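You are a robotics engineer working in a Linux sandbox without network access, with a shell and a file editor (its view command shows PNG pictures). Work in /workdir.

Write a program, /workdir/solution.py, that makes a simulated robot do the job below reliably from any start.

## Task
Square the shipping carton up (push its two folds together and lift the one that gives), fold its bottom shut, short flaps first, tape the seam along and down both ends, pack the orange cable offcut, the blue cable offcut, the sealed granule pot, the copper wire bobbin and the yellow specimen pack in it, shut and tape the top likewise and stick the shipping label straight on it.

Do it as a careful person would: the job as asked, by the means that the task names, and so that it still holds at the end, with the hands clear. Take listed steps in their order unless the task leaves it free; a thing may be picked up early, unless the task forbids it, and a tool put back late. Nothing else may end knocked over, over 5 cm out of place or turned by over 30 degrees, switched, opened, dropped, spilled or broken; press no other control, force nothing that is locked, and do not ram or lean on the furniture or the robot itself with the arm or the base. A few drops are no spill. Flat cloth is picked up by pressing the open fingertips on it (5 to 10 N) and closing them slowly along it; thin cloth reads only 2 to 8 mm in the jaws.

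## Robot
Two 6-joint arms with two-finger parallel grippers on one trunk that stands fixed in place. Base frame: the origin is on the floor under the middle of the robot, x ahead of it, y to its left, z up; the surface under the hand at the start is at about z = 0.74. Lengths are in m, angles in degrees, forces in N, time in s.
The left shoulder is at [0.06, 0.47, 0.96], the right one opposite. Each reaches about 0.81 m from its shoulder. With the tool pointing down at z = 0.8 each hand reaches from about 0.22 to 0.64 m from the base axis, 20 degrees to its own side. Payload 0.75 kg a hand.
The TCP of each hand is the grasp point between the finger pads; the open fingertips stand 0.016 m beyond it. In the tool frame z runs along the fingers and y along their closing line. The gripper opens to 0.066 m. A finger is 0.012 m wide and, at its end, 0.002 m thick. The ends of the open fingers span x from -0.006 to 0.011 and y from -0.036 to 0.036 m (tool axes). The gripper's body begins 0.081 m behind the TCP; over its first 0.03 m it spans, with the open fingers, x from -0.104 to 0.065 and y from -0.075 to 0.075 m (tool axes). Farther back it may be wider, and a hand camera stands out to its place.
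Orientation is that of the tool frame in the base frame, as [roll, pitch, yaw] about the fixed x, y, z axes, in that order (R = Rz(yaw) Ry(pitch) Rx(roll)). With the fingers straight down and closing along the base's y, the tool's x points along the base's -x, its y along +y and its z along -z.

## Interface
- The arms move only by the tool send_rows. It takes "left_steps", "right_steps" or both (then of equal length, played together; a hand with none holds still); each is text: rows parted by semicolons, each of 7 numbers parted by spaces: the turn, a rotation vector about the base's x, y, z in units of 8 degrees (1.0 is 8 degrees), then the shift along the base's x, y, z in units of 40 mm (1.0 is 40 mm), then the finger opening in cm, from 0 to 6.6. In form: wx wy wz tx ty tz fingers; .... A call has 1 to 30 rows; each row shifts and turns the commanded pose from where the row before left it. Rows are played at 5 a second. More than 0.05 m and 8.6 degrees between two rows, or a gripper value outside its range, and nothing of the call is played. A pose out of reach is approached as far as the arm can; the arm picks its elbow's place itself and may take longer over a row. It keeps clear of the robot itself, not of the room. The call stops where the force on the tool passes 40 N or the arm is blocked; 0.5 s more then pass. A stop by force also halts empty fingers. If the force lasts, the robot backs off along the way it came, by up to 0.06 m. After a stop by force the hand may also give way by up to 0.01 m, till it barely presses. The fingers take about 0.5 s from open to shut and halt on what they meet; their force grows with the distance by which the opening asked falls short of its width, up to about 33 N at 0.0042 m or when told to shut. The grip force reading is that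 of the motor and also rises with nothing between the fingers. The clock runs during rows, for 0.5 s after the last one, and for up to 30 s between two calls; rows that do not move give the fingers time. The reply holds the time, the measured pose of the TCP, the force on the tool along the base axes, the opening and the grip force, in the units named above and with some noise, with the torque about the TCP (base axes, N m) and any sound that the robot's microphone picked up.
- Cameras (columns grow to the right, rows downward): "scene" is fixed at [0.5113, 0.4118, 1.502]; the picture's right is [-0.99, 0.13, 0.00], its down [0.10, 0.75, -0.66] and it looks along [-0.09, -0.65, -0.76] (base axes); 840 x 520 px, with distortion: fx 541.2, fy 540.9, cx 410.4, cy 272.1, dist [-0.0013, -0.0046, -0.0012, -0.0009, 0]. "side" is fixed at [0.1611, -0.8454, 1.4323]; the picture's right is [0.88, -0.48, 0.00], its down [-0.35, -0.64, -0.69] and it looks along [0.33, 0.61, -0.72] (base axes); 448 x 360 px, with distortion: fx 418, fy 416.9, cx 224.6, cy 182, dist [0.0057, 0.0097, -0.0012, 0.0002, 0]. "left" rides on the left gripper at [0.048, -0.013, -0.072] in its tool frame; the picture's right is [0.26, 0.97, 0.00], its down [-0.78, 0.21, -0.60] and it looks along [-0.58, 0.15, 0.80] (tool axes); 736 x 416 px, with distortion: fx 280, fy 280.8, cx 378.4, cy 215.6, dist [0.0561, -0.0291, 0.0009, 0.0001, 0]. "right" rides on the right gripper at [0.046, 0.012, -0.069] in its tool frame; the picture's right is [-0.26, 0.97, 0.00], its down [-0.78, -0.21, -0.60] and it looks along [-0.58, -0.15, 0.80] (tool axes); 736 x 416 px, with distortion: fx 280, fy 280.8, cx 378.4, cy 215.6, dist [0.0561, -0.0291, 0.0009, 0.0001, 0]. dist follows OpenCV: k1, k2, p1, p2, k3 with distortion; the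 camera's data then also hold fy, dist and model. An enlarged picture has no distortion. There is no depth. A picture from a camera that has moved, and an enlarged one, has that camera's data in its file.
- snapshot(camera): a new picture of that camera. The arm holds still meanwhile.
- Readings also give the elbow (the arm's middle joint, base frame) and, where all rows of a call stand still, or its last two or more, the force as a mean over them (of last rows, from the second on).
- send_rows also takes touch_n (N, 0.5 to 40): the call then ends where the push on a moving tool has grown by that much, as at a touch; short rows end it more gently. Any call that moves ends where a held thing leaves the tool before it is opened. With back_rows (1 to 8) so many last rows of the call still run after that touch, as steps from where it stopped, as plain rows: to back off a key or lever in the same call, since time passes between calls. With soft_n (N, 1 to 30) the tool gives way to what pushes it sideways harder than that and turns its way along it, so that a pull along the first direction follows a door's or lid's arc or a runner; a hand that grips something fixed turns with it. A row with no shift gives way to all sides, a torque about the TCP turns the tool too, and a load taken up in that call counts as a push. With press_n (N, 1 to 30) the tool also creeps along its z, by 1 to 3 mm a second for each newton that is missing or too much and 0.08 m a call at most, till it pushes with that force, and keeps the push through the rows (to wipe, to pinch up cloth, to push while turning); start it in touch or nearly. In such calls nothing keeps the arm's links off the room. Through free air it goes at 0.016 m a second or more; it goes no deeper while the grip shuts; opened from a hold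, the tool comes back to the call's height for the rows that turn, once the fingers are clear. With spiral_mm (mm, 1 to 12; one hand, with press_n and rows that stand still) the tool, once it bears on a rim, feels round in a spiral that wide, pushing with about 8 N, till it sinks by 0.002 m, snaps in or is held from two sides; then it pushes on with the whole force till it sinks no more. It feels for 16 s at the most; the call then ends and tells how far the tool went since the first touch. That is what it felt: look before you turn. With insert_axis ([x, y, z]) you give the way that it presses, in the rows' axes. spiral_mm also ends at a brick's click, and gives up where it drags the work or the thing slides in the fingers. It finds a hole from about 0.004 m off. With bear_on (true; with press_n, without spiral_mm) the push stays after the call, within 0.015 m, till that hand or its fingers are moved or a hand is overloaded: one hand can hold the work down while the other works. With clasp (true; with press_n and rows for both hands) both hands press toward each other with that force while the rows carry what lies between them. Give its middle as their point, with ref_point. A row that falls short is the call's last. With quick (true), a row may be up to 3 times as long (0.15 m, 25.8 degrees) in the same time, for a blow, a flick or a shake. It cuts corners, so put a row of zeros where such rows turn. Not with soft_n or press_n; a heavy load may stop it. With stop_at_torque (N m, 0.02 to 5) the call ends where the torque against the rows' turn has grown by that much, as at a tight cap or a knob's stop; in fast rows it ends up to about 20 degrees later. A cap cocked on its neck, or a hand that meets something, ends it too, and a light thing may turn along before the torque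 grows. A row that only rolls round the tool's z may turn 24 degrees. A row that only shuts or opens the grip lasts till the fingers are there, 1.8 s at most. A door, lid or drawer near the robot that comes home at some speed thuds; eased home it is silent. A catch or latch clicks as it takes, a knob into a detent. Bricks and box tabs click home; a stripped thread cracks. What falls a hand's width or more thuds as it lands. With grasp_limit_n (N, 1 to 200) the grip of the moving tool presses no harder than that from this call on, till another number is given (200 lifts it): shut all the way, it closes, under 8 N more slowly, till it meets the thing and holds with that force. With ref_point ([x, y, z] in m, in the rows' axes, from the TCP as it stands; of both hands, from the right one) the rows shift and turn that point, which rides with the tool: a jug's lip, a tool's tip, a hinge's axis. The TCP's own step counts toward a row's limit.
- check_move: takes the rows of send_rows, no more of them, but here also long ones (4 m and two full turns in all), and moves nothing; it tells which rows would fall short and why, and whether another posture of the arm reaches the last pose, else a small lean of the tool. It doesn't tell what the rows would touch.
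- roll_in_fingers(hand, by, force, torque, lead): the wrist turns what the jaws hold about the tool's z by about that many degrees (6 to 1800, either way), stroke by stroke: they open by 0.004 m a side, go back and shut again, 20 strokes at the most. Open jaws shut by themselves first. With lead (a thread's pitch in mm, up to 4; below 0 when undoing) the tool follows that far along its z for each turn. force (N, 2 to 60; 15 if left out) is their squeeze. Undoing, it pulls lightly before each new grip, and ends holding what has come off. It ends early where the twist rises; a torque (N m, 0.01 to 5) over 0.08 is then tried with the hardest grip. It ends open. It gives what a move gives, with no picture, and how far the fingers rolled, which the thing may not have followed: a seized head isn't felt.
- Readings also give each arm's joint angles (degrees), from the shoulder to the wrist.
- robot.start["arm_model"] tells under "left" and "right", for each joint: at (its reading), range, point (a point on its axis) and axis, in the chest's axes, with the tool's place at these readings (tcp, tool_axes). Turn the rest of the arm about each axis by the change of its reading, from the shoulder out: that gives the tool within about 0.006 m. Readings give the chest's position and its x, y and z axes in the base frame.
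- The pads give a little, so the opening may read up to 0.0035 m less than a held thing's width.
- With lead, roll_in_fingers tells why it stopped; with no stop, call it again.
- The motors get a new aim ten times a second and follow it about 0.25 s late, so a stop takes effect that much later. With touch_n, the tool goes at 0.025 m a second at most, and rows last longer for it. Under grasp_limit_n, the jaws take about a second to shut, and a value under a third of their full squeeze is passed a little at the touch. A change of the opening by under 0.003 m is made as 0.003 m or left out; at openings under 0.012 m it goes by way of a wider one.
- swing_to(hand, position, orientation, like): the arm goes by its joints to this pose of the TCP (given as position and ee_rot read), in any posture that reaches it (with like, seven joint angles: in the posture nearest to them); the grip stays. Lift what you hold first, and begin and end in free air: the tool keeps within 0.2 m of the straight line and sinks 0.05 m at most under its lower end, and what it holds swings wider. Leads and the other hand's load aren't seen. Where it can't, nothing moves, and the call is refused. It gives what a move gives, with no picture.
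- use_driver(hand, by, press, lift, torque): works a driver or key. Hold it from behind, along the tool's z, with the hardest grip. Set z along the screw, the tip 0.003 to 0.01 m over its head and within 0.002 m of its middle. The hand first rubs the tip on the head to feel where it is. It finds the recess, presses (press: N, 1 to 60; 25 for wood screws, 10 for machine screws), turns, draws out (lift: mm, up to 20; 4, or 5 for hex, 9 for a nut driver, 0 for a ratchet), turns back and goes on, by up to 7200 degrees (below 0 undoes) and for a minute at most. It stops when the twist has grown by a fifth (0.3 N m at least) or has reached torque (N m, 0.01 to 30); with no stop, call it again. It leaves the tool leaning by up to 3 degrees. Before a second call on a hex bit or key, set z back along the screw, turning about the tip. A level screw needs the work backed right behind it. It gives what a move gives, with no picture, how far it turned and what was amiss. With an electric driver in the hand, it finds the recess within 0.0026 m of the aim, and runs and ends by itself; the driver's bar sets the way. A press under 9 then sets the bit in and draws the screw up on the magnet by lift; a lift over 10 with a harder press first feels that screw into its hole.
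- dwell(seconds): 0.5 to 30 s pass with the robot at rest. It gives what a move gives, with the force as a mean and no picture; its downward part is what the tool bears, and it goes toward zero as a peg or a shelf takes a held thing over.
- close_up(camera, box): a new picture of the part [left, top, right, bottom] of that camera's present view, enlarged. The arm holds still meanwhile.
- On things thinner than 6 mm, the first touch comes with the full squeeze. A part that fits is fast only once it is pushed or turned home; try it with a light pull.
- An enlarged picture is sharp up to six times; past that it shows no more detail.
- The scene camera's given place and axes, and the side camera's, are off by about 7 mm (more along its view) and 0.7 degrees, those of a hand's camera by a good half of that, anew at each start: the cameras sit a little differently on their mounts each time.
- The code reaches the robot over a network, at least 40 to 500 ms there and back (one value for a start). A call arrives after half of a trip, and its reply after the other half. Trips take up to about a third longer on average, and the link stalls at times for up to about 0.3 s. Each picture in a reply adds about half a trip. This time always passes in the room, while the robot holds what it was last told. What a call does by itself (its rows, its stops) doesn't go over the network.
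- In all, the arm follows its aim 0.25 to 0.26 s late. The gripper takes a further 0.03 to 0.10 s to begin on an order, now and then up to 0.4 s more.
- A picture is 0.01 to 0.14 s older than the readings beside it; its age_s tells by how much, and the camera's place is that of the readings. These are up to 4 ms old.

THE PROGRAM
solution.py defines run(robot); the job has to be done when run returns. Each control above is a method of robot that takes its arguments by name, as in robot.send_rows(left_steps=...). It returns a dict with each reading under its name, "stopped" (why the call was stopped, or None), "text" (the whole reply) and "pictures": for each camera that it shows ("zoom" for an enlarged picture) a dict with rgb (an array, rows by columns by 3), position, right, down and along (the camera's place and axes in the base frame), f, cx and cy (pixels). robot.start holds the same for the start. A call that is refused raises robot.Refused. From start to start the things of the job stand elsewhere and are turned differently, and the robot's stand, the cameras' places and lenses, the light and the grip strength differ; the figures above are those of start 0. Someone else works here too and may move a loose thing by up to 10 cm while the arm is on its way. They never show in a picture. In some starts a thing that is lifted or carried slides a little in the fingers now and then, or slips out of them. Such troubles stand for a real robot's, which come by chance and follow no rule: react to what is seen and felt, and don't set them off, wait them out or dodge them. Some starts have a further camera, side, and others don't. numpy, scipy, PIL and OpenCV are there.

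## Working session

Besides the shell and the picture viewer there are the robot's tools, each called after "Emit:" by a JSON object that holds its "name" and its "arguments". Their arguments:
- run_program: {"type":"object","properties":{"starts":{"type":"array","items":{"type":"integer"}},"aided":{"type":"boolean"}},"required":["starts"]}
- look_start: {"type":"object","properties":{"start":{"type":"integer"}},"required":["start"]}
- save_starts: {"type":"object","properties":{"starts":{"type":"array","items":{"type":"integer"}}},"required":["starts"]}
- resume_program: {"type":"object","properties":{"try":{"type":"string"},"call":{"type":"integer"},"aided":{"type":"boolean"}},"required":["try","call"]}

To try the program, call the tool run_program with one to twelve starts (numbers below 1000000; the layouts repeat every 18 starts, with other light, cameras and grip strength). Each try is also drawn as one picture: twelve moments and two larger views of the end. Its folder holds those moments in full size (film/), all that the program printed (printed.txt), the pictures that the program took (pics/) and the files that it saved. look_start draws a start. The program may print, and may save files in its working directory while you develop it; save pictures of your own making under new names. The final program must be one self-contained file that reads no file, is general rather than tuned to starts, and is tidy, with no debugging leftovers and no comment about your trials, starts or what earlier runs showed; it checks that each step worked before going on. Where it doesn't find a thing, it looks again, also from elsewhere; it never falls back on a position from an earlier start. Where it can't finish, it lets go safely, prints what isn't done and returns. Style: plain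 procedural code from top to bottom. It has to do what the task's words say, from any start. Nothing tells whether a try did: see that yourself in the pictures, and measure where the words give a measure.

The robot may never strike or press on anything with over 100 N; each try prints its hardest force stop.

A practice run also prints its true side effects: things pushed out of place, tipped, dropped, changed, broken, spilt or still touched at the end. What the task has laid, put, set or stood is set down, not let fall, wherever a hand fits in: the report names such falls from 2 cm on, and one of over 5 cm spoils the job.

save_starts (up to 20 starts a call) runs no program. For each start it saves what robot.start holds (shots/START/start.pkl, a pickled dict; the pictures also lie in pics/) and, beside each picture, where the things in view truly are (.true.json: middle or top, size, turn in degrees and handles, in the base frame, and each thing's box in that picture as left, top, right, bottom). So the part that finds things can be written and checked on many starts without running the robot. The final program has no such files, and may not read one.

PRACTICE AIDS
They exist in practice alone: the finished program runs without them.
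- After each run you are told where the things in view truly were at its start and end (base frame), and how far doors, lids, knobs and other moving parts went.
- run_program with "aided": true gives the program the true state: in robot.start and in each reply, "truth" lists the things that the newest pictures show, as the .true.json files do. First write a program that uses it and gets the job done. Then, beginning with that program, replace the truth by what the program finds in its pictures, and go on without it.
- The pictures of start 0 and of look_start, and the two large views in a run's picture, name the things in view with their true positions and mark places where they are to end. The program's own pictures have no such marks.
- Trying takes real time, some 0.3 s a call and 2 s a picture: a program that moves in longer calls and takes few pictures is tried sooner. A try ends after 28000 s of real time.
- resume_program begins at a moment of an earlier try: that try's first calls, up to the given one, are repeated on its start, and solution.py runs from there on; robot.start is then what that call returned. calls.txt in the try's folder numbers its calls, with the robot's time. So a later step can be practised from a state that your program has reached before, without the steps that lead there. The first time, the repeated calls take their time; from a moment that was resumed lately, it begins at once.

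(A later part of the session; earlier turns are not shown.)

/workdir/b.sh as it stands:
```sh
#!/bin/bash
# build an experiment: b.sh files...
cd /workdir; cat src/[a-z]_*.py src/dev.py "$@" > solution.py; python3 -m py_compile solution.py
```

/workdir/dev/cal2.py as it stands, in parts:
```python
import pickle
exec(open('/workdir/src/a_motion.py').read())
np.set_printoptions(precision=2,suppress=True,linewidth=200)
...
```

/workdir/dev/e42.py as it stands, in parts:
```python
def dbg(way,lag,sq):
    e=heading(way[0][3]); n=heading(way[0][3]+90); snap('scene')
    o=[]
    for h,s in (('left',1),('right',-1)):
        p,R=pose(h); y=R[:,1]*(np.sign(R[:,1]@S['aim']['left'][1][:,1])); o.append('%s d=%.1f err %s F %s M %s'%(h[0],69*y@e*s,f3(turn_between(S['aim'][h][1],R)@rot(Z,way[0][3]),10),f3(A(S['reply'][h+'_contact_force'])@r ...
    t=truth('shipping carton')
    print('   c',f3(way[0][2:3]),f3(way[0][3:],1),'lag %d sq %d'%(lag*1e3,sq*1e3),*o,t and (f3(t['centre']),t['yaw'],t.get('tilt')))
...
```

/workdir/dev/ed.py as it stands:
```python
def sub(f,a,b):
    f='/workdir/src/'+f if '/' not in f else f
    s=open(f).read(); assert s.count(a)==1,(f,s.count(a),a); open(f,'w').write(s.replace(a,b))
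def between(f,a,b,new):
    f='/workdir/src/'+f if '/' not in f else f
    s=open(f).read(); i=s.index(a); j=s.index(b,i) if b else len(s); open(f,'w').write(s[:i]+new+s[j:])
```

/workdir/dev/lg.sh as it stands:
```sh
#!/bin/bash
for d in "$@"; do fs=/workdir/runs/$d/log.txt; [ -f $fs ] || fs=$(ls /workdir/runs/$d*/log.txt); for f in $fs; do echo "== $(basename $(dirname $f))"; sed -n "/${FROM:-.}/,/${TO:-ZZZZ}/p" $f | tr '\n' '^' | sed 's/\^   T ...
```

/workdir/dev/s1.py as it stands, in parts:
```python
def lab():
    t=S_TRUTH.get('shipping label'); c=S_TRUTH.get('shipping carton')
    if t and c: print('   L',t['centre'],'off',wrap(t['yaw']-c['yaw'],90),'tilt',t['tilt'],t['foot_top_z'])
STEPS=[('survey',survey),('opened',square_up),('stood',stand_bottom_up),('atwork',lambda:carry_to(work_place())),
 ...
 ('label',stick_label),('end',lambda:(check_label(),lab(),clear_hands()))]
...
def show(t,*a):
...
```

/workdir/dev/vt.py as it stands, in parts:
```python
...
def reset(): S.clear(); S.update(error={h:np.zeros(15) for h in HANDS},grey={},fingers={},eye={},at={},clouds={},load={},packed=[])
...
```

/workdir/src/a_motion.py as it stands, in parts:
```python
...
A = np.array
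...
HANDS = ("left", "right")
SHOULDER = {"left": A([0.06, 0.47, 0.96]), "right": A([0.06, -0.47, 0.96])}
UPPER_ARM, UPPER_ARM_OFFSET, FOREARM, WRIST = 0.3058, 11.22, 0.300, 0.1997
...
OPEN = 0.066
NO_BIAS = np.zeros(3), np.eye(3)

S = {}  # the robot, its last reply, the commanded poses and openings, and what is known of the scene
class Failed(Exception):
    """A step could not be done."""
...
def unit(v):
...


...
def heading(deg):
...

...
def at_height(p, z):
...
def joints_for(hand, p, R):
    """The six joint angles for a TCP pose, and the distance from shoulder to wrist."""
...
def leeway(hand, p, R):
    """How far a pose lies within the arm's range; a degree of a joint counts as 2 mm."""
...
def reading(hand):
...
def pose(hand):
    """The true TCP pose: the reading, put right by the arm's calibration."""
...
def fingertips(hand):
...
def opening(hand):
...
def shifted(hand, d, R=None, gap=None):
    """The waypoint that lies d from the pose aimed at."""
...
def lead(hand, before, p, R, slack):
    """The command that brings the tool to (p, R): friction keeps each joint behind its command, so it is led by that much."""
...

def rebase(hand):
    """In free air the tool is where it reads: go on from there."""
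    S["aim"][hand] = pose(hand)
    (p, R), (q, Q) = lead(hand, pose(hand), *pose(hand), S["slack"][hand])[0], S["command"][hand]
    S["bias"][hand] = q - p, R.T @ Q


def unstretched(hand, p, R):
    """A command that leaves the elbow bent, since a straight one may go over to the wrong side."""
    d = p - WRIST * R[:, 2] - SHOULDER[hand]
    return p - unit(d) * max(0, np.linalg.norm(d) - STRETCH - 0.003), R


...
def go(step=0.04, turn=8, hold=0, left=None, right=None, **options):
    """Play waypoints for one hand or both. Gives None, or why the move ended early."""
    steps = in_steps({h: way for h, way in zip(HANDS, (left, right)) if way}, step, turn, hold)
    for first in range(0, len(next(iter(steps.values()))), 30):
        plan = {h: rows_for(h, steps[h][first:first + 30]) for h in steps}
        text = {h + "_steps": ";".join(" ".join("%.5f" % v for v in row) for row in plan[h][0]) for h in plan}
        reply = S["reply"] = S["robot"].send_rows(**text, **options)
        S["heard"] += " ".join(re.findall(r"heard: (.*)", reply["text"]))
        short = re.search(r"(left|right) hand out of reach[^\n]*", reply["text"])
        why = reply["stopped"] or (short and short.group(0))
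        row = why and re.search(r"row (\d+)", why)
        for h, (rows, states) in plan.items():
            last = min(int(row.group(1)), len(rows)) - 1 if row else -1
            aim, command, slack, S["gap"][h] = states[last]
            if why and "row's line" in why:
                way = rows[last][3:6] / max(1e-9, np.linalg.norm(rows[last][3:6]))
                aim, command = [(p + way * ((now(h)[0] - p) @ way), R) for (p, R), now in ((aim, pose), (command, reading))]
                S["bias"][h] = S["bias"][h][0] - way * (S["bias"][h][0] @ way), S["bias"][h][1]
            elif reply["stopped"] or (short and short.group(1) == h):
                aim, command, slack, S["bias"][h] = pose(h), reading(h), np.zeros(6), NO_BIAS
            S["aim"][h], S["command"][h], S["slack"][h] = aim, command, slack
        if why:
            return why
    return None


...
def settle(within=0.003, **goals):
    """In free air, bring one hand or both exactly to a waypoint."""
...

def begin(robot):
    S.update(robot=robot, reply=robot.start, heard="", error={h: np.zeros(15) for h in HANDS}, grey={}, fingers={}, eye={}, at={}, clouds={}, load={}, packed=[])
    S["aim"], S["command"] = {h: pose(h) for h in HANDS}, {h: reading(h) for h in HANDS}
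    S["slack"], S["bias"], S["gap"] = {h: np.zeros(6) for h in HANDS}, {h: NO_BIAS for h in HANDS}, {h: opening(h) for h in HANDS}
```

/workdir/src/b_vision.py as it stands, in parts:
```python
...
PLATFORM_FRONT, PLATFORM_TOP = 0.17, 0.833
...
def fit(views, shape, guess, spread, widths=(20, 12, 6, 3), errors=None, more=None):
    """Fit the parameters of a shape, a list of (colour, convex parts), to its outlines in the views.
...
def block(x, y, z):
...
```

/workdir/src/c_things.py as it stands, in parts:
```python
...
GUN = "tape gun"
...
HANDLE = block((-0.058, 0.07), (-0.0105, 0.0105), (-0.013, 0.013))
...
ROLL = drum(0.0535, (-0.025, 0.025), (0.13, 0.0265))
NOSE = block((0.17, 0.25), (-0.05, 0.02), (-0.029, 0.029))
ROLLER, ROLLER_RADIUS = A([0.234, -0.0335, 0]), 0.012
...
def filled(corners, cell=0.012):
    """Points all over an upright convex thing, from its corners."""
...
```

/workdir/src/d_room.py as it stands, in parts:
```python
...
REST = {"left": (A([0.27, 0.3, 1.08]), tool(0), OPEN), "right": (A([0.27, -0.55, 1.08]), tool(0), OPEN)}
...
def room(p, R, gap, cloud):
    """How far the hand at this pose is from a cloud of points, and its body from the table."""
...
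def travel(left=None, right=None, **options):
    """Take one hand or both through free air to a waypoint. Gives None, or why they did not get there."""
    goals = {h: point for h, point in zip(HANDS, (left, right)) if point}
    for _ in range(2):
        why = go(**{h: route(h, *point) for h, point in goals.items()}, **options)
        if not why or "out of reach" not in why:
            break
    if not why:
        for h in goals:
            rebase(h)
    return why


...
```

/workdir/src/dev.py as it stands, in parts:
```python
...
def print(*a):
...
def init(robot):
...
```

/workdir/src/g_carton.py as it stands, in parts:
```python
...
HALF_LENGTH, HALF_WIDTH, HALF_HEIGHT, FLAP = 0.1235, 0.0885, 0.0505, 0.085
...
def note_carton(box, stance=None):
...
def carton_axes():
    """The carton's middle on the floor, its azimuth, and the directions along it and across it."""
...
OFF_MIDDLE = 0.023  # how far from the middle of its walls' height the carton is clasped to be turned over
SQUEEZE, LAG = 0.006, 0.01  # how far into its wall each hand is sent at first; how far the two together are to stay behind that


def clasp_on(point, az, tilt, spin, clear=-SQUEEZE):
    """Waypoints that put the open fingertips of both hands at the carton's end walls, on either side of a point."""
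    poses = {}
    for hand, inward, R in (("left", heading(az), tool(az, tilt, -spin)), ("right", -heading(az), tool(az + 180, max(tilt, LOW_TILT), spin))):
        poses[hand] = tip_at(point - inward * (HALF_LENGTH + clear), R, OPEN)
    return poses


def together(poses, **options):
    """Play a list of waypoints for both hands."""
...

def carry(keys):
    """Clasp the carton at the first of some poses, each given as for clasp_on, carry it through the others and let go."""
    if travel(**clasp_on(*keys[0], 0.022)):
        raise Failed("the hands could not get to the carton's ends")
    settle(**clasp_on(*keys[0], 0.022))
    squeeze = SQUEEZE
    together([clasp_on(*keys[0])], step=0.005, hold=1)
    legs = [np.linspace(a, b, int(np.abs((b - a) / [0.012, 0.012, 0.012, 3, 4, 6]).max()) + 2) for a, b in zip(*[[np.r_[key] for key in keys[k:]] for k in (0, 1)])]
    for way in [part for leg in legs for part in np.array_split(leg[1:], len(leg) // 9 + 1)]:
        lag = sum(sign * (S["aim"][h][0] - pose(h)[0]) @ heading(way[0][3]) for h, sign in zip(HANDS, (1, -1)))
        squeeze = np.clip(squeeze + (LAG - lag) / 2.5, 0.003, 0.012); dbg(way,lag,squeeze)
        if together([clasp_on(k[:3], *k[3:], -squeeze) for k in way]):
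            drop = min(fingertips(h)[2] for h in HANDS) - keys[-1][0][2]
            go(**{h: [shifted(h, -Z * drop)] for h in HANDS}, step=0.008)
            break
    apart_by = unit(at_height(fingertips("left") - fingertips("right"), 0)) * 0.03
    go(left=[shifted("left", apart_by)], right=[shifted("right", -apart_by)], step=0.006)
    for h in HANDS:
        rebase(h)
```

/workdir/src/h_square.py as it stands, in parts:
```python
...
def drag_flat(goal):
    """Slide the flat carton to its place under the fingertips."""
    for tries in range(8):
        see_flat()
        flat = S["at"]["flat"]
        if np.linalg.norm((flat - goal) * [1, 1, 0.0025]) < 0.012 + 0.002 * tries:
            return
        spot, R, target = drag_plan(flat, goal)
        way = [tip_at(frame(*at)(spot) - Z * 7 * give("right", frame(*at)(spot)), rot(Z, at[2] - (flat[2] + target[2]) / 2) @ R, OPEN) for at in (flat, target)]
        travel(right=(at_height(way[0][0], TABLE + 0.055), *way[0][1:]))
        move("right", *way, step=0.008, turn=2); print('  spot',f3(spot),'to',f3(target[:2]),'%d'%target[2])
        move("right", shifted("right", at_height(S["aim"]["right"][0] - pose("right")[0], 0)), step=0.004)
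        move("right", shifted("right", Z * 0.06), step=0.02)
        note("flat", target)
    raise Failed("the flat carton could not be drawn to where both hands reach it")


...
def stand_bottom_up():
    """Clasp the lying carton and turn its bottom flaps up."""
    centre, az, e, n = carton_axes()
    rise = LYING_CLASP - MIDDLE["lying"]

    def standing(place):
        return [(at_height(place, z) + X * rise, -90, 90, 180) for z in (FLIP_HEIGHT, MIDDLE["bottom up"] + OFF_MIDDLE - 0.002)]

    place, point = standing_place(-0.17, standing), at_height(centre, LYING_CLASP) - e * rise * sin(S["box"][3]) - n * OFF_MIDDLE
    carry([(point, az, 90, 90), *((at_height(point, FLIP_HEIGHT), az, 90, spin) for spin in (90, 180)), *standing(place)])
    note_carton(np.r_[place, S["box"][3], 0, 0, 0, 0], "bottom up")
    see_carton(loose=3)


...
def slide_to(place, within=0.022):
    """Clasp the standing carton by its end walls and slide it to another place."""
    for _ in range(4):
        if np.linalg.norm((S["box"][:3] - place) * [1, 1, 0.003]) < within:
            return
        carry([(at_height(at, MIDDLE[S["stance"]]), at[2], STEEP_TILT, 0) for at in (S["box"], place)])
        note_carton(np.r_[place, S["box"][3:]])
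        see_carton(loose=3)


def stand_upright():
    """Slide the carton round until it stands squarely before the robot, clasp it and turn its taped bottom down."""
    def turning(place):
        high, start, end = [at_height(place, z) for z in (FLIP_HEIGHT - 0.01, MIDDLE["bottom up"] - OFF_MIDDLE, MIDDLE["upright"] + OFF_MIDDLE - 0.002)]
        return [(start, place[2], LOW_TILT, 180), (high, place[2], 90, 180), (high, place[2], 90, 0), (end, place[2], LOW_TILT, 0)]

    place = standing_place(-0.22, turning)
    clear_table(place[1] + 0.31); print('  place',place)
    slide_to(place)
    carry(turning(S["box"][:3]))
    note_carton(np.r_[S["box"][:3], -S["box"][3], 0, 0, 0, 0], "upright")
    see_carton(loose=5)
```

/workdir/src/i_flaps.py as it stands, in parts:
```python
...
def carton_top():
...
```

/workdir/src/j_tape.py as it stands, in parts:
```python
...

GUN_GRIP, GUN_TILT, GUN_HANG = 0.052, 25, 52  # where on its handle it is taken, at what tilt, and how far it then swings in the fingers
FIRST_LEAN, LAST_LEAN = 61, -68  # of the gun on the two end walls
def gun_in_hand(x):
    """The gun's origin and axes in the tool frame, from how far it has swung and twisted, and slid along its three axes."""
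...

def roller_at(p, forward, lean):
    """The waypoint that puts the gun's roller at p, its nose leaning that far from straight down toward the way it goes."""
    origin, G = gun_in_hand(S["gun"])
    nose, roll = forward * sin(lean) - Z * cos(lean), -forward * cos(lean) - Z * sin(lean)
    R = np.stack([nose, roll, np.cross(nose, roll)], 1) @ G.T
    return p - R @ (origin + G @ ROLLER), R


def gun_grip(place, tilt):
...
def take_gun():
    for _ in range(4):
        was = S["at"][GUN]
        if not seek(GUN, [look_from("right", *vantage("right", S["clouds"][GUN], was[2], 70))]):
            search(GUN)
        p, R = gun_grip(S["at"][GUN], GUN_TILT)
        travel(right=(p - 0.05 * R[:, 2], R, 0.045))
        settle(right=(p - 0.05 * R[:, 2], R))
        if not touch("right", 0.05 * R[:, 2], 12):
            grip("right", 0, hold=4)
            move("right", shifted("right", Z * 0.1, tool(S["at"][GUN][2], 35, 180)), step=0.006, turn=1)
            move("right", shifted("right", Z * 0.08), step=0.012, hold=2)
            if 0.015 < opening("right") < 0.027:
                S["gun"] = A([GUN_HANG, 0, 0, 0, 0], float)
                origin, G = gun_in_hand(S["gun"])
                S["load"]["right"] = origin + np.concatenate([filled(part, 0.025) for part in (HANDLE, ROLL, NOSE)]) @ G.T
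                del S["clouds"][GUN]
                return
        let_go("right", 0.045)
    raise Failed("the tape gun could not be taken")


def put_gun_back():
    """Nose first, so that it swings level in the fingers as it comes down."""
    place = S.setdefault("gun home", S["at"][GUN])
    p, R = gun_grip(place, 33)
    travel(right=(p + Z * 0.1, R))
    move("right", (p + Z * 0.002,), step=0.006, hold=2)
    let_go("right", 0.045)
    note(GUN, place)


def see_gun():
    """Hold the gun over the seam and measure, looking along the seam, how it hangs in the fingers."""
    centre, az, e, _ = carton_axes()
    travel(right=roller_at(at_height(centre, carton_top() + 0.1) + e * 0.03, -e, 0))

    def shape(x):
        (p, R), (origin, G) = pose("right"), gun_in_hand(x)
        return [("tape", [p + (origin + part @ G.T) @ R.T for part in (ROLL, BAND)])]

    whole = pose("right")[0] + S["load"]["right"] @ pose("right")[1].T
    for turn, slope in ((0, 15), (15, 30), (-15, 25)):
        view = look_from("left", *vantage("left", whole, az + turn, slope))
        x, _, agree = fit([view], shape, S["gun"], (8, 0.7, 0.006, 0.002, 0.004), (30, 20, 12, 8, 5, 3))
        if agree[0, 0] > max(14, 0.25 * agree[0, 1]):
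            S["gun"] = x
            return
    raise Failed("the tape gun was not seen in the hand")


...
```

```bash
cd /workdir; cat > /tmp/e.py <<'P'
exec(open('dev/ed.py').read())
sub('a_motion.py','''def unstretched(''','''def straighten(hand):
    """Turn the command on by as much as the tool's orientation stays behind its aim."""
    shift, turn = S["bias"][hand]
    S["bias"][hand] = shift, turn @ pose(hand)[1].T @ S["aim"][hand][1]


def unstretched(''')
between('g_carton.py','SQUEEZE, LAG =','def clasp_on','''SQUEEZE, CLASP_GAP = 0.006, 0.042  # how far into its wall each hand is sent at first, and how far its fingers are apart
LIGHT, FIRM = 0.01, 0.02  # how far the two hands together are to stay behind their aims, to slide the carton and to lift it


''')
sub('g_carton.py','R, OPEN)\n    return poses','R, CLASP_GAP)\n    return poses')
between('g_carton.py','def carry(keys)',None,'''def carry(keys, firmness):
    """Clasp the carton at the first of some poses, each given as for clasp_on, carry it through the others and let go."""
    if travel(**clasp_on(*keys[0], 0.022)):
        raise Failed("the hands could not get to the carton's ends")
    settle(**clasp_on(*keys[0], 0.022))
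    squeeze = SQUEEZE
    together([clasp_on(*keys[0])], step=0.005, hold=1)
    legs = [np.linspace(a, b, int(np.abs((b - a) / [0.012, 0.012, 0.012, 3, 4, 6]).max()) + 2)[1:] for a, b in zip(*[[np.r_[key] for key in keys[k:]] for k in (0, 1)])]
    path = np.concatenate([[np.r_[keys[0]]] * 2, *legs])
    for way in np.split(path, [1, 2, 3, *range(5, len(path) - 1, 6)]):
        lag = sum(sign * (S["aim"][h][0] - pose(h)[0]) @ heading(way[0][3]) for h, sign in zip(HANDS, (1, -1)))
        squeeze = np.clip(squeeze + (firmness - lag) / 2.5, 0.003, firmness); dbg(way,lag,squeeze)
        for h in HANDS:
            straighten(h)
        if together([clasp_on(k[:3], *k[3:], -squeeze) for k in way]):
            drop = min(fingertips(h)[2] for h in HANDS) - keys[-1][0][2]
            go(**{h: [shifted(h, -Z * drop)] for h in HANDS}, step=0.008)
            break
    apart_by = unit(at_height(fingertips("left") - fingertips("right"), 0)) * (squeeze + 0.025)
    go(left=[shifted("left", apart_by)], right=[shifted("right", -apart_by)], step=0.006)
    for h in HANDS:
        rebase(h)
''')
sub('h_square.py','for spin in (90, 180)), *standing(place)])','for spin in (90, 180)), *standing(place)], FIRM)')
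sub('h_square.py','for at in (S["box"], place)])','for at in (S["box"], place)], LIGHT)')
sub('h_square.py','carry(turning(S["box"][:3]))','carry(turning(S["box"][:3]), FIRM)')
P
python3 /tmp/e.py; sed -i 's/69\*y@e/44*y@e/; s/ F %s M %s.%(h\[0\],44\*y@e\*s,\(f3(turn_between(S\[.aim.\]\[h\]\[1\],R)@rot(Z,way\[0\]\[3\]),10)\).*/'"'"'%(h[0],44*y@e*s,\1))/' dev/e42.py; cat dev/e42.py; ./b.sh dev/gun2.py dev/s1.py dev/e42.py
```

```text
def dbg(way,lag,sq):
    e=heading(way[0][3]); n=heading(way[0][3]+90); snap('scene')
    o=[]
    for h,s in (('left',1),('right',-1)):
        p,R=pose(h); y=R[:,1]*(np.sign(R[:,1]@S['aim']['left'][1][:,1])); o.append('%s d=%.1f err %s'%(h[0],44*y@e*s,f3(turn_between(S['aim'][h][1],R)@rot(Z,way[0][3]),10)))
    t=truth('shipping carton')
    print('   c',f3(way[0][2:3]),f3(way[0][3:],1),'lag %d sq %d'%(lag*1e3,sq*1e3),*o,t and (f3(t['centre']),t['yaw'],t.get('tilt')))
STEPS=STEPS[:7]
```

Emit:
{"name": "resume_program", "arguments": {"try": "080_start1", "call": 204, "aided": true}}

```text
start 1: the program ran to its end; ended at 559 s after 57 calls; force stops 0; side effects: none; picture: runs/083_start1/film.png
truly, at the start (base frame, m): shipping carton middle [0.389, -0.181, 0.742], turned -105.0 degrees; orange cable offcut middle [0.298, 0.011, 0.754], turned 7.0 degrees; shipping carton inside top [0.346, -0.169, 0.828], turned -105.0 degrees; blue cable offcut middle [0.325, 0.07, 0.752], turned 0.0 degrees; sealed granule pot middle [0.375, 0.131, 0.76], turned -124.0 degrees; copper wire bobbin middle [0.285, 0.27, 0.758], turned 134.0 degrees; yellow specimen pack middle [0.433, 0.266, 0.754], turned -154.0 degrees; shipping label middle [0.55, 0.076, 0.815], turned -113.0 degrees; shipping carton left bottom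 flap middle [0.312, -0.123, 0.749], turned to 0.0 degrees (shut 90.0, open 0.0); shipping carton front bottom flap middle [0.298, -0.156, 0.742], turned to 0.0 degrees (shut 90.0, open 0.0); shipping carton left wall middle [0.398, -0.147, 0.749], turned to 2.0 degrees (shut 90.0, open 0.0); shipping carton left top flap middle [0.485, -0.171, 0.749], turned to 0.0 degrees (shut 90.0, open 0.0); shipping carton front top flap middle [0.479, -0.206, 0.742], turned to 0.0 degrees (shut 90.0, open 0.0); shipping carton back bottom flap middle [0.253, -0.32, 0.752], turned to 0.0 degrees (shut 90.0, open 0.0); shipping carton back wall middle [0.344, -0.345, 0.752], turned to 178.0 degrees (shut 90.0, open 0.0); label feeder middle [0.574, 0.066, 0.777], turned -113.0 degrees
truly, at the end (base frame, m): shipping carton middle [0.46, -0.251, 0.792], turned -93.0 degrees; orange cable offcut middle [0.315, 0.203, 0.754], turned 7.0 degrees; shipping carton inside top [0.374, -0.247, 0.748], turned -93.0 degrees; blue cable offcut middle [0.379, 0.363, 0.752], turned 0.0 degrees; sealed granule pot middle [0.375, 0.131, 0.76], turned -124.0 degrees; copper wire bobbin middle [0.285, 0.27, 0.758], turned 134.0 degrees; yellow specimen pack middle [0.433, 0.266, 0.754], turned -154.0 degrees; shipping label middle [0.55, 0.076, 0.815], turned -113.0 degrees; shipping carton right top flap middle [0.367, -0.368, 0.882], turned to 0.0 degrees (shut 90.0, open 0.0); shipping carton back top flap middle [0.288, -0.241, 0.886], turned to 1.4 degrees (shut 90.0, open 0.0); shipping carton right wall middle [0.367, -0.368, 0.792], turned to 90.1 degrees (shut 90.0, open 0.0); shipping carton front top flap middle [0.462, -0.252, 0.886], turned to -1.4 degrees (shut 90.0, open 0.0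); shipping carton left top flap middle [0.38, -0.125, 0.882], turned to -0.0 degrees (shut 90.0, open 0.0); shipping carton right bottom flap middle [0.37, -0.325, 0.746], turned to 89.9 degrees (shut 90.0, open 0.0); shipping carton back wall middle [0.287, -0.241, 0.792], turned to 89.9 degrees (shut 90.0, open 0.0); red tape gun middle [0.458, -0.598, 0.769], turned 31.0 degrees
truly, parts that move: shipping carton left bottom flap turns from 90 (shut) to 0 (open) degrees: 0 at the start, 0 to 90.5 on the way, 89.9 at the end; shipping carton front bottom flap turns from 90 (shut) to 0 (open) degrees: 0 at the start, 0 to 90.3 on the way, 90.2 at the end; shipping carton left wall turns from 90 (shut) to 0 (open) degrees: 2 at the start, 2 to 90.2 on the way, 90.1 at the end; shipping carton left top flap turns from 90 (shut) to 0 (open) degrees: 0 at the start, 0 to 0 on the way, -0 at the end; shipping carton front top flap turns from 90 (shut) to 0 (open) degrees: 0 at the start, -1.4 to 0.4 on the way, -1.4 at the end; shipping carton back bottom flap turns from 90 (shut) to 0 (open) degrees: 0 at the start, 0 to 90.3 on the way, 90.1 at the end; shipping carton back wall turns from 90 (shut) to 0 (open) degrees: 178 at the start, 89.8 to 178 on the way, 89.9 at the end; shipping carton right bottom flap turns from 90 (shut) to 0 (open) degrees: 90.6 at the start, 89.9 to 90.6 on the way, 89.9 at the end
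```

```bash
cd /workdir; W=210 dev/lg.sh 083
```

```text
== 083_start1
resumed 080_start1 0.0003 pics
 place [ 0.375 -0.24 -90. ]
 c 876 -48 40 0 lag 11 sq 5 l d=0.2 err 2 10 -2 r d=-0.7 err -1 -2 -9 ('286 -231 877', -49.0, 90)
 c 876 -48 40 0 lag 10 sq 4 l d=0.2 err 3 0 -3 r d=-0.3 err 4 -2 -3 ('287 -232 878', -49.0, 90)
 c 876 -51 40 0 lag 9 sq 4 l d=-2.4 err -3 -4 3 r d=2.3 err 6 -1 2 ('287 -233 879', -49.0, 90)
 c 876 -54 40 0 lag 9 sq 4 l d=-2.2 err 1 7 0 r d=2.5 err -6 5 4 ('283 -234 876', -51.0, 90)
 c 876 -59 40 0 lag 9 sq 5 l d=-2.1 err -1 -6 -1 r d=2.0 err 0 -4 -2 ('282 -237 877', -57.0, 90)
 c 876 -76 40 0 lag 9 sq 5 l d=-2.2 err -10 5 1 r d=2.3 err 0 -4 1 ('281 -242 878', -74.0, 90)
 BOX bottom up 377 -242 -92 -1 86 89 93 94 agree 0.68 T C(286 -244 876) yaw-91 W=90 bb=90 fb=90 lb=90 rb=90
 c 853 -92 80 180 lag 11 sq 9 l d=0.4 err -4 4 5 r d=0.4 err -2 -3 -5 ('291 -244 876', -92.0, 90)
 c 853 -92 80 180 lag 18 sq 10 l d=0.5 err -1 3 6 r d=0.5 err 2 -4 -7 ('294 -243 876', -93.0, 90)
 c 865 -92 81 180 lag 19 sq 10 l d=0.1 err 0 -1 2 r d=0.4 err 4 -2 -6 ('295 -242 877', -94.0, 90)
 c 877 -92 82 180 lag 19 sq 10 l d=-0.2 err -2 4 -2 r d=0.1 err -8 9 -2 ('294 -241 886', -93.0, 91)
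 c 901 -92 84 180 lag 18 sq 11 l d=-0.2 err 3 4 -3 r d=-0.1 err 1 -1 1 ('296 -241 906', -93.0, 90)
 c 960 -92 90 174 lag 17 sq 11 l d=0.1 err 2 -8 2 r d=0.2 err 4 -1 -3 ('298 -243 981', -94.0, 90)
 c 960 -92 90 139 lag 19 sq 12 l d=-0.4 err -4 10 0 r d=-0.2 err -1 -10 -5 ('300 -243 928', -95.0, 56)
 c 960 -92 90 105 lag 19 sq 12 l d=-1.0 err -2 10 -8 r d=-0.7 err 0 -12 -5 ('331 -245 886', -96.0, 21)
 c 960 -92 90 70 lag 20 sq 11 l d=-0.5 err -4 8 -5 r d=-1.3 err -3 -17 -4 ('380 -248 868', -97.0, 14)
 c 960 -92 90 35 lag 22 sq 10 l d=-0.7 err 3 20 -5 r d=-0.8 err 3 -10 -6 ('432 -257 881', -97.0, 49)
 c 960 -92 90 0 lag 18 sq 11 l d=1.3 err 0 16 -18 r d=0.1 err 4 -8 3 ('461 -257 923', -95.0, 84)
 c 888 -92 85 0 lag 19 sq 11 l d=0.4 err 15 2 -5 r d=-0.8 err 5 -5 -10 ('466 -256 874', -94.0, 91)
 BOX upright 378 -241 -92 0 1 8 1 2 agree 0.76 T C(460 -251 792) yaw-93 W=90 rb=90
MARK upright t= 558.5
```

```bash
cd /workdir; python3 - <<'P'
import pickle,glob,numpy as np
from scipy.spatial.transform import Rotation as Ro
for f in ['080_start2','080_start5']:
  for v in pickle.load(open('runs/'+f+'/state2.pkl','rb')).values():
    print(f[-6:],v['stage'].ljust(8),*[ '%s %s %s'%(h[0],np.int32(b[0]*1e3),np.int32(np.degrees(Ro.from_matrix(b[1]).as_rotvec())*10)) for h,b in v['bias'].items()])
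P
```

```text
start2 survey   l [ 0  0 -4] [-2 -3 -1] r [ 0  0 -2] [ 7  2 -1]
start2 cleared  l [-4  5 -7] [-4 -1  0] r [ 0  0 -2] [ 7  2 -1]
start2 dragged  l [-4  5 -7] [-4 -1  0] r [-2  0 -1] [4 2 0]
start2 opened   l [-4  5  0] [-25  -7   3] r [-2  1  0] [15  4  0]
start2 stood    l [-5  7 -6] [-20  -5   3] r [-4  1 -1] [14  4  0]
start2 atwork   l [-5  5  0] [-21 -10   5] r [-3  3  0] [11  0 -3]
start2 longs    l [-4  7  1] [-10 -11   1] r [-3  2  0] [13  7 -2]
start2 pics     l [-2  2  0] [ -6 -12  -2] r [0 1 9] [22 15 -3]
start2 upright  l [-7  6 -2] [-20  -4   4] r [-1  2  0] [15 10  0]
start2 porange  l [-5  5 -5] [-22  -4   4] r [5 3 7] [-8 19  3]
start2 pblue    l [-6  9 -4] [-23  -8   6] r [1 4 8] [-3 11  2]
start2 psealed  l [-6  9 -3] [-24  -9   5] r [1 3 8] [-3 12  1]
start2 pcopper  l [-6  8 -3] [-21 -10   5] r [1 2 9] [-6  9  2]
start2 pyellow  l [-6  8 -2] [-23  -9   6] r [0 4 9] [-4 10 -2]
start2 atwork2  l [-1  0  8] [ -8 -15   1] r [-1  2  8] [-7  4  1]
start2 longs2   l [-1  0 11] [ -8 -15  -3] r [-2  3  3] [17 -3 -1]
start2 pics2    l [ 0 -4  4] [ -1 -14  -3] r [ 2  3 11] [27  5  0]
start2 label    l [ 1 -3 10] [-16   8  15] r [ 1  3 12] [28  1 -2]
start2 end      l [-2 -1 -4] [ 0 -3  0] r [0 0 3] [12 -7  7]
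start5 survey   l [ 2  3 -4] [-1 -1 -1] r [ 1  1 -3] [11 -2  1]
start5 cleared  l [-10   7   1] [15 18  0] r [ 1  1 -3] [11 -2  1]
start5 dragged  l [-10   7   1] [15 18  0] r [ 0  3 -4] [ 6 -8  1]
start5 opened   l [-10   7  10] [-6 11  4] r [ 0  3 -4] [19 -1  1]
start5 stood    l [-13   8   1] [-1 13  2] r [-3  2 -4] [19  2  1]
start5 atwork   l [-12   8   7] [5 9 1] r [-3  3 -6] [16  0 -1]
start5 longs    l [-13   8   9] [0 2 0] r [-2  5 -4] [16  4 -1]
start5 pics     l [-10   6  11] [13  8 -5] r [0 4 2] [26 11 -2]
start5 upright  l [-13  11   1] [ 2 11  3] r [-1  4  0] [21 -4  0]
start5 porange  l [-12  12   3] [1 5 0] r [0 8 8] [-2 11 -1]
start5 pblue    l [-10   9   3] [2 8 1] r [0 8 7] [0 9 0]
start5 psealed  l [-11  10  -4] [ 5 15  2] r [0 7 6] [ 0  8 -1]
start5 pcopper  l [-2  0  2] [-13  -7   0] r [0 8 9] [-6  7 -2]
start5 pyellow  l [-1  0  1] [-12  -5   0] r [0 9 7] [-1  9 -4]
start5 atwork2  l [-1  0  8] [-10 -13   1] r [-1  6  1] [-1  1 -1]
start5 longs2   l [ 0 -2 11] [-10 -22  -1] r [ 0  8 -4] [16 -3 -3]
start5 pics2    l [-2 -2  8] [  2 -12  -5] r [1 9 1] [27  0 -5]
start5 label    l [ 1 -4 14] [-18   7  14] r [ 0 10  3] [29 -3 -6]
start5 end      l [-2  0  1] [ 0 -3 -3] r [-2  7 -5] [ 12 -12   4]
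```

```bash
cd /workdir; cat > /tmp/e.py <<'P'
exec(open('dev/ed.py').read())
between('a_motion.py','def rebase(hand)','def straighten','''def restart(hand):
    """After a stop the robot takes the measured pose for its command."""
    S["aim"][hand], S["command"][hand], S["slack"][hand], S["bias"][hand] = pose(hand), reading(hand), np.zeros(6), (np.zeros(3), np.eye(3))


def rebase(hand):
    """In free air the tool is where it reads: go on from there. Half of a shift is put down to drift of the command."""
    S["aim"][hand] = pose(hand)
    (p, R), (q, Q) = lead(hand, pose(hand), *pose(hand), S["slack"][hand])[0], S["command"][hand]
    S["command"][hand], S["bias"][hand] = ((p + q) / 2, Q), ((q - p) / 2, R.T @ Q)


''')
sub('a_motion.py','NO_BIAS = np.zeros(3), np.eye(3)\n','')
between('a_motion.py','''            aim, command, slack, S["gap"][h] = states[last]''','''        if why:
            return why''','''            S["aim"][h], S["command"][h], S["slack"][h], S["gap"][h] = states[last]
            if why and "row's line" in why:
                way = rows[last][3:6] / max(1e-9, np.linalg.norm(rows[last][3:6]))
                for key, now in (("aim", pose(h)[0]), ("command", reading(h)[0]), ("bias", 0)):
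                    p, R = S[key][h]
                    S[key][h] = p + way * ((now - p) @ way), R
            elif reply["stopped"] or (short and short.group(1) == h):
                restart(h)
''')
between('a_motion.py','def begin(robot)',None,'''def bend_elbow(hand):
    """Bring back an elbow that has gone straight, or over to the wrong side."""
    joints, p = A(S["reply"][hand + "_joint angles"]), reading(hand)[0]
    if joints[3] < UPPER_ARM_OFFSET + 4:
        S["reply"] = S["robot"].swing_to(hand=hand, position=(p + 0.02 * unit(SHOULDER[hand] - p)).tolist(), orientation=S["reply"][hand + "_ee_rot"],
                                         like=(joints + [0, -15, 0, 35, 0, -20, 0]).tolist())
        restart(hand)


def begin(robot):
    S.update({key: {} for key in ("aim", "command", "slack", "bias", "gap", "error", "grey", "fingers", "eye", "at", "clouds", "load")})
    S.update(robot=robot, reply=robot.start, heard="", packed=[])
    for hand in HANDS:
        S["error"][hand], S["gap"][hand] = np.zeros(15), opening(hand)
        restart(hand)
''')
sub('d_room.py','''    for _ in range(2):
        why = go(''','''    for _ in range(2):
        for h in goals:
            bend_elbow(h)
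        why = go(''')
# gun
sub('j_tape.py','GUN_GRIP, GUN_TILT, GUN_HANG = 0.052, 25, 52  # where on its handle it is taken, at what tilt, and how far it then swings in the fingers',
 'GUN_GRIP, GUN_TILT = 0.052, 25  # where on its handle it is taken, and at what tilt\nGUN_SWINGS = (40, 26, 54, 68)  # how far it may swing down in the fingers when it is lifted; the weaker the grip, the farther')
sub('j_tape.py','''def roller_at(''','''def note_gun(x):
    S["gun"] = A(x, float)
    origin, G = gun_in_hand(S["gun"])
    S["load"]["right"] = origin + np.concatenate([filled(part, 0.025) for part in (HANDLE, ROLL, NOSE)]) @ G.T


def roller_at(''')
sub('j_tape.py','''                S["gun"] = A([GUN_HANG, 0, 0, 0, 0], float)
                origin, G = gun_in_hand(S["gun"])
                S["load"]["right"] = origin + np.concatenate([filled(part, 0.025) for part in (HANDLE, ROLL, NOSE)]) @ G.T
                del S["clouds"][GUN]
                return
''','''                del S["clouds"][GUN]
                return note_gun([GUN_SWINGS[0], 0, 0, 0, 0])
''')
sub('j_tape.py','gun_grip(place, 33)','gun_grip(place, np.clip(S["gun"][0] - 3, 20, 33))')
sub('j_tape.py','''        x, _, agree = fit([view], shape, S["gun"], (8, 0.7, 0.006, 0.002, 0.004), (30, 20, 12, 8, 5, 3))
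        if agree[0, 0] > max(14, 0.25 * agree[0, 1]):
            S["gun"] = x
            return
''','''        fits = [fit([view], shape, (swing, 0, 0, 0, 0), (8, 0.7, 0.006, 0.002, 0.004), (30, 20, 12, 8, 5, 3)) for swing in GUN_SWINGS]
        x, _, agree = max(fits, key=lambda tried: tried[2][0, 0])
        if agree[0, 0] > max(14, 0.25 * agree[0, 1]):
            return note_gun(x)
''')
P
python3 /tmp/e.py; cat > dev/e43.py <<'P'
def run(robot):
    init(robot); S['error']=pickle.load(open('/workdir/runs/076_start25/state2.pkl','rb')).popitem()[1]['error']
    for h in HANDS: restart(h)
    print(S['reply']['left_joint angles']); bend_elbow('left'); print(S['reply']['text'][:200],S['reply']['left_joint angles']); print(travel(**REST),S['reply']['left_joint angles'],pose('left')[0])
P
./b.sh dev/gun2.py dev/s1.py dev/e43.py; cat > /tmp/t.py <<'P'
exec(open('dev/vt.py').read())
reset(); plat=filled(block((0.0, PLATFORM_FRONT), (-0.6, 0.6), (0.8, PLATFORM_TOP)),0.01)
for stance in ('upright','bottom up'):
 for x in (0.35,0.385):
  for sw in (25,35,52,65):
    note_carton([x,-0.17,-47,0,90,90,90,90],stance); S['gun']=A([sw,0,0,0,0.]); c,az,e,n=carton_axes(); top=at_height(c,carton_top()); w=HALF_LENGTH+ROLLER_RADIUS; o=[]
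    for al,up,lean in ((w+0.02,-0.04,61),(w-0.02,-0.046,61),(0.104,0.035,0),(0,0.1,0),(-0.118,0.0,-5),(-w-0.014,0.015,-68),(-w-0.014,-0.018,-68),(-w+0.015,-0.055,-68),(-w-0.03,-0.045,-50),(-w-0.04,0.08,-25)):
        p,R=roller_at(top+e*al+Z*up,-e,lean); o.append('%3d/%3d'%(leeway('right',p,R)*1e3,room(p,R,0.022,plat)*1e3))
    print(stance[:3],x,sw,*o)
P
python3 /tmp/t.py
```

```text
upr 0.35 25  50/ 65  56/ 59  38/100  25/100  46/100  66/ 44  58/ 22  56/ -3  77/ 38 107/100
upr 0.35 35  45/ 70  53/ 64  48/100  55/100  49/100  57/ 47  51/ 24  50/  0  72/ 42 121/100
upr 0.35 52  33/ 79  43/ 73  85/100 103/100  81/100  35/ 52  32/ 29  35/  3  59/ 49  78/100
upr 0.35 65  17/ 85  32/ 79 118/100 104/100 111/100  -2/ 56   0/ 35  19/  7  33/ 55  39/100
upr 0.385 25  41/ 65  48/ 59  42/100  26/100  34/100  68/ 45  60/ 23  57/ -3  78/ 39  97/100
upr 0.385 35  34/ 70  44/ 64  51/100  55/100  40/100  60/ 48  53/ 25  51/  0  74/ 42 112/100
upr 0.385 52  17/ 79  31/ 73  88/100 104/100  77/100  40/ 52  35/ 30  37/  4  61/ 51  76/100
upr 0.385 65 -18/ 85  14/ 79 116/100  93/100 111/100   1/ 56   4/ 33  21/  7  35/ 57  37/100
bot 0.35 25  71/100  79/100  53/100  56/100  54/100  81/100  75/ 78  76/ 54  93/100 115/100
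bot 0.35 35  64/100  73/100  73/100  86/100  70/100  70/100  66/ 80  68/ 56  86/100  83/100
bot 0.35 52  48/100  60/100 115/100  91/100 109/100  20/100  28/ 85  51/ 60  51/100  29/100
bot 0.35 65  18/100  47/100  87/100  51/100 102/100 -17/100 -10/ 90  19/ 64  13/100  -8/100
bot 0.385 25  60/100  69/100  56/100  56/100  42/100  83/100  77/ 80  77/ 52  94/100 109/100
bot 0.385 35  52/100  62/100  75/100  86/100  62/100  73/100  68/ 80  70/ 55  87/100  82/100
bot 0.385 52  22/100  47/100 104/100  75/100 106/100  26/100  33/ 86  52/ 59  55/100  28/100
bot 0.385 65 -15/100  16/100  64/100  34/100  93/100 -13/100  -6/ 89  22/ 64  15/100 -11/100
```

Emit:
{"name": "resume_program", "arguments": {"try": "076_start25", "call": 652, "aided": true}}

```text
start 25: the program ran to its end; ended at 1476 s after 3 calls; force stops 0; side effects: none; picture: runs/084_start25/film.png
truly, at the start (base frame, m): shipping carton middle [0.439, -0.29, 0.742], turned -89.0 degrees; orange cable offcut middle [0.369, 0.113, 0.754], turned -89.0 degrees; shipping carton inside top [0.395, -0.291, 0.828], turned -89.0 degrees; blue cable offcut middle [0.449, -0.012, 0.752], turned -10.0 degrees; sealed granule pot middle [0.495, 0.064, 0.76], turned 109.0 degrees; copper wire bobbin middle [0.409, -0.092, 0.758], turned 73.0 degrees; yellow specimen pack middle [0.644, 0.076, 0.754], turned 4.0 degrees; shipping label middle [0.599, -0.072, 0.815], turned -92.0 degrees; spindle tube middle [0.55, 0.7, 0.788], turned -90.0 degrees; drum stave middle [0.511, 0.783, 0.792], turned 180.0 degrees; shipping carton left bottom flap middle [0.349, -0.256, 0.749], turned to 0.0 degrees (shut 90.0, open 0.0); drum stave middle [0.553, 0.783, 0.792], turned 180.0 degrees; shipping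 carton front bottom flap middle [0.345, -0.291, 0.742], turned to 0.0 degrees (shut 90.0, open 0.0); shipping carton left wall middle [0.439, -0.255, 0.749], turned to 2.0 degrees (shut 90.0, open 0.0); drum stave middle [0.595, 0.783, 0.792], turned 180.0 degrees; shipping carton left top flap middle [0.529, -0.254, 0.749], turned to 0.0 degrees (shut 90.0, open 0.0)
truly, at the end (base frame, m): shipping carton middle [0.453, -0.107, 0.792], turned -49.0 degrees; shipping label middle [0.417, -0.138, 0.845], turned -139.0 degrees; shipping carton left top flap middle [0.338, -0.106, 0.839], turned to 90.1 degrees (shut 90.0, open 0.0); shipping carton front top flap middle [0.421, -0.136, 0.843], turned to 90.3 degrees (shut 90.0, open 0.0); shipping carton left wall middle [0.309, -0.074, 0.792], turned to 88.6 degrees (shut 90.0, open 0.0); shipping carton back top flap middle [0.358, -0.196, 0.843], turned to 89.9 degrees (shut 90.0, open 0.0); shipping carton right top flap middle [0.44, -0.226, 0.838], turned to 91.4 degrees (shut 90.0, open 0.0); shipping carton back wall middle [0.325, -0.225, 0.792], turned to 91.4 degrees (shut 90.0, open 0.0)
truly, parts that move: shipping carton left bottom flap turns from 90 (shut) to 0 (open) degrees: 0 at the start, 0 to 0 on the way, 0 at the end; shipping carton front bottom flap turns from 90 (shut) to 0 (open) degrees: 0 at the start, 0 to 0 on the way, 0 at the end; shipping carton left wall turns from 90 (shut) to 0 (open) degrees: 2 at the start, 2 to 88.6 on the way, 88.6 at the end; shipping carton left top flap turns from 90 (shut) to 0 (open) degrees: 0 at the start, 0 to 90.1 on the way, 90.1 at the end; shipping carton front top flap turns from 90 (shut) to 0 (open) degrees: 90.3 at the start, 90.3 to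 90.3 on the way, 90.3 at the end; shipping carton right top flap turns from 90 (shut) to 0 (open) degrees: 91.4 at the start, 91.4 to 91.4 on the way, 91.4 at the end; shipping carton back top flap turns from 90 (shut) to 0 (open) degrees: 89.9 at the start, 89.9 to 89.9 on the way, 89.9 at the end; shipping carton right wall turns from 90 (shut) to 0 (open) degrees: 88.6 at the start, 88.6 to 88.6 on the way, 88.6 at the end
```

```bash
cd /workdir; W=310 dev/lg.sh 084; cat runs/084*/printed.txt
```

```text
== 084_start25
resumed 080_start5 0.2728 longs2
[56.5, 61.1, 0.0, 3.0, 5.6, 110.8, -16.5]
time_s: 1470.0
left_position: [0.3571, -0.0109, 0.9754]
left_ee_rot: [-175.2, 1.6, 104.7]
left_contact_force: [17.2, -25.9, 13.5]
left_moment: [-0.17, -0.17, 0.03]
left_finger_gap: 0.066
left_grip_for [56.5, 62.0, 0.0, 3.1, 5.6, 114.8, -16.6]
 STOP stopped in row 18 (left hand): the arm was blocked; the commanded pose is now the measured
stopped in row 18 (left hand): the arm was blocked; the commanded pose is now the measured one [43.3, 46.0, 0.0, 3.3, -9.3, 126.6, 32.9] [0.4402 0.1426 1.1217]
```

```bash
cd /workdir; cat > /tmp/e.py <<'P'
exec(open('dev/ed.py').read())
between('a_motion.py','def bend_elbow','def begin','''def bend_elbow(hand):
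    """Bring back an elbow that has gone straight, or over to the wrong side."""
    if S["reply"][hand + "_joint angles"][3] < UPPER_ARM_OFFSET + 4:
        p, R = reading(hand)
        p = p + 0.09 * unit(at_height(SHOULDER[hand] - p, 0.05))
        like = np.insert(joints_for(hand, p, R)[0] * ((-1, 1, 1, -1, 1, -1) if hand == "left" else 1), 2, 0)
        S["reply"] = S["robot"].swing_to(hand=hand, position=p.tolist(), orientation=S["reply"][hand + "_ee_rot"], like=like.tolist())
        restart(hand)


''')
sub('j_tape.py','61, -68','61, -67')
P
python3 /tmp/e.py; ./b.sh dev/gun2.py dev/s1.py dev/e43.py
```

```text
(no output)
```

Emit:
{"name": "resume_program", "arguments": {"try": "076_start25", "call": 652, "aided": true}}

```text
start 25: the program ran to its end; ended at 1476 s after 3 calls; force stops 0; side effects: none; picture: runs/085_start25/film.png
truly, at the start (base frame, m): shipping carton middle [0.439, -0.29, 0.742], turned -89.0 degrees; orange cable offcut middle [0.369, 0.113, 0.754], turned -89.0 degrees; shipping carton inside top [0.395, -0.291, 0.828], turned -89.0 degrees; blue cable offcut middle [0.449, -0.012, 0.752], turned -10.0 degrees; sealed granule pot middle [0.495, 0.064, 0.76], turned 109.0 degrees; copper wire bobbin middle [0.409, -0.092, 0.758], turned 73.0 degrees; yellow specimen pack middle [0.644, 0.076, 0.754], turned 4.0 degrees; shipping label middle [0.599, -0.072, 0.815], turned -92.0 degrees; spindle tube middle [0.55, 0.7, 0.788], turned -90.0 degrees; drum stave middle [0.511, 0.783, 0.792], turned 180.0 degrees; shipping carton left bottom flap middle [0.349, -0.256, 0.749], turned to 0.0 degrees (shut 90.0, open 0.0); drum stave middle [0.553, 0.783, 0.792], turned 180.0 degrees; shipping carton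 front bottom flap middle [0.345, -0.291, 0.742], turned to 0.0 degrees (shut 90.0, open 0.0); shipping carton left wall middle [0.439, -0.255, 0.749], turned to 2.0 degrees (shut 90.0, open 0.0); drum stave middle [0.595, 0.783, 0.792], turned 180.0 degrees; shipping carton left top flap middle [0.529, -0.254, 0.749], turned to 0.0 degrees (shut 90.0, open 0.0)
truly, at the end (base frame, m): shipping carton middle [0.453, -0.107, 0.792], turned -49.0 degrees; shipping label middle [0.417, -0.138, 0.845], turned -139.0 degrees; shipping carton left top flap middle [0.338, -0.106, 0.839], turned to 90.1 degrees (shut 90.0, open 0.0); shipping carton front top flap middle [0.421, -0.136, 0.843], turned to 90.3 degrees (shut 90.0, open 0.0); shipping carton back top flap middle [0.358, -0.196, 0.843], turned to 89.9 degrees (shut 90.0, open 0.0); shipping carton right top flap middle [0.44, -0.226, 0.838], turned to 91.4 degrees (shut 90.0, open 0.0); shipping carton back wall middle [0.325, -0.225, 0.792], turned to 91.4 degrees (shut 90.0, open 0.0)
truly, parts that move: shipping carton left bottom flap turns from 90 (shut) to 0 (open) degrees: 0 at the start, 0 to 0 on the way, 0 at the end; shipping carton front bottom flap turns from 90 (shut) to 0 (open) degrees: 0 at the start, 0 to 0 on the way, 0 at the end; shipping carton left wall turns from 90 (shut) to 0 (open) degrees: 2 at the start, 2 to 88.6 on the way, 88.6 at the end; shipping carton left top flap turns from 90 (shut) to 0 (open) degrees: 0 at the start, 0 to 90.1 on the way, 90.1 at the end; shipping carton front top flap turns from 90 (shut) to 0 (open) degrees: 90.3 at the start, 90.3 to 90.3 on the way, 90.3 at the end; shipping carton right top flap turns from 90 (shut) to 0 (open) degrees: 91.4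 at the start, 91.4 to 91.4 on the way, 91.4 at the end; shipping carton back top flap turns from 90 (shut) to 0 (open) degrees: 89.9 at the start, 89.9 to 89.9 on the way, 89.9 at the end; shipping carton right wall turns from 90 (shut) to 0 (open) degrees: 88.6 at the start, 88.6 to 88.6 on the way, 88.6 at the end
```

```bash
cd /workdir; W=310 dev/lg.sh 085; cat runs/085*/printed.txt
```

```text
== 085_start25
resumed 080_start5 0.2728 longs2
[56.5, 61.1, 0.0, 3.0, 5.6, 110.8, -16.5]
time_s: 1470.4
left_position: [0.3543, -0.0055, 0.9853]
left_ee_rot: [-175.2, 1.0, 104.5]
left_contact_force: [12.9, -19.0, 5.3]
left_moment: [-0.23, -0.13, 0.05]
left_finger_gap: 0.066
left_grip_forc [56.5, 61.0, 0.0, 3.0, 5.4, 116.5, -16.7]
 STOP stopped in row 18 (left hand): the arm was blocked; the commanded pose is now the measured
stopped in row 18 (left hand): the arm was blocked; the commanded pose is now the measured one [39.8, 42.6, 0.0, 4.4, -9.7, 126.1, 28.4] [0.4531 0.1726 1.1473]
```

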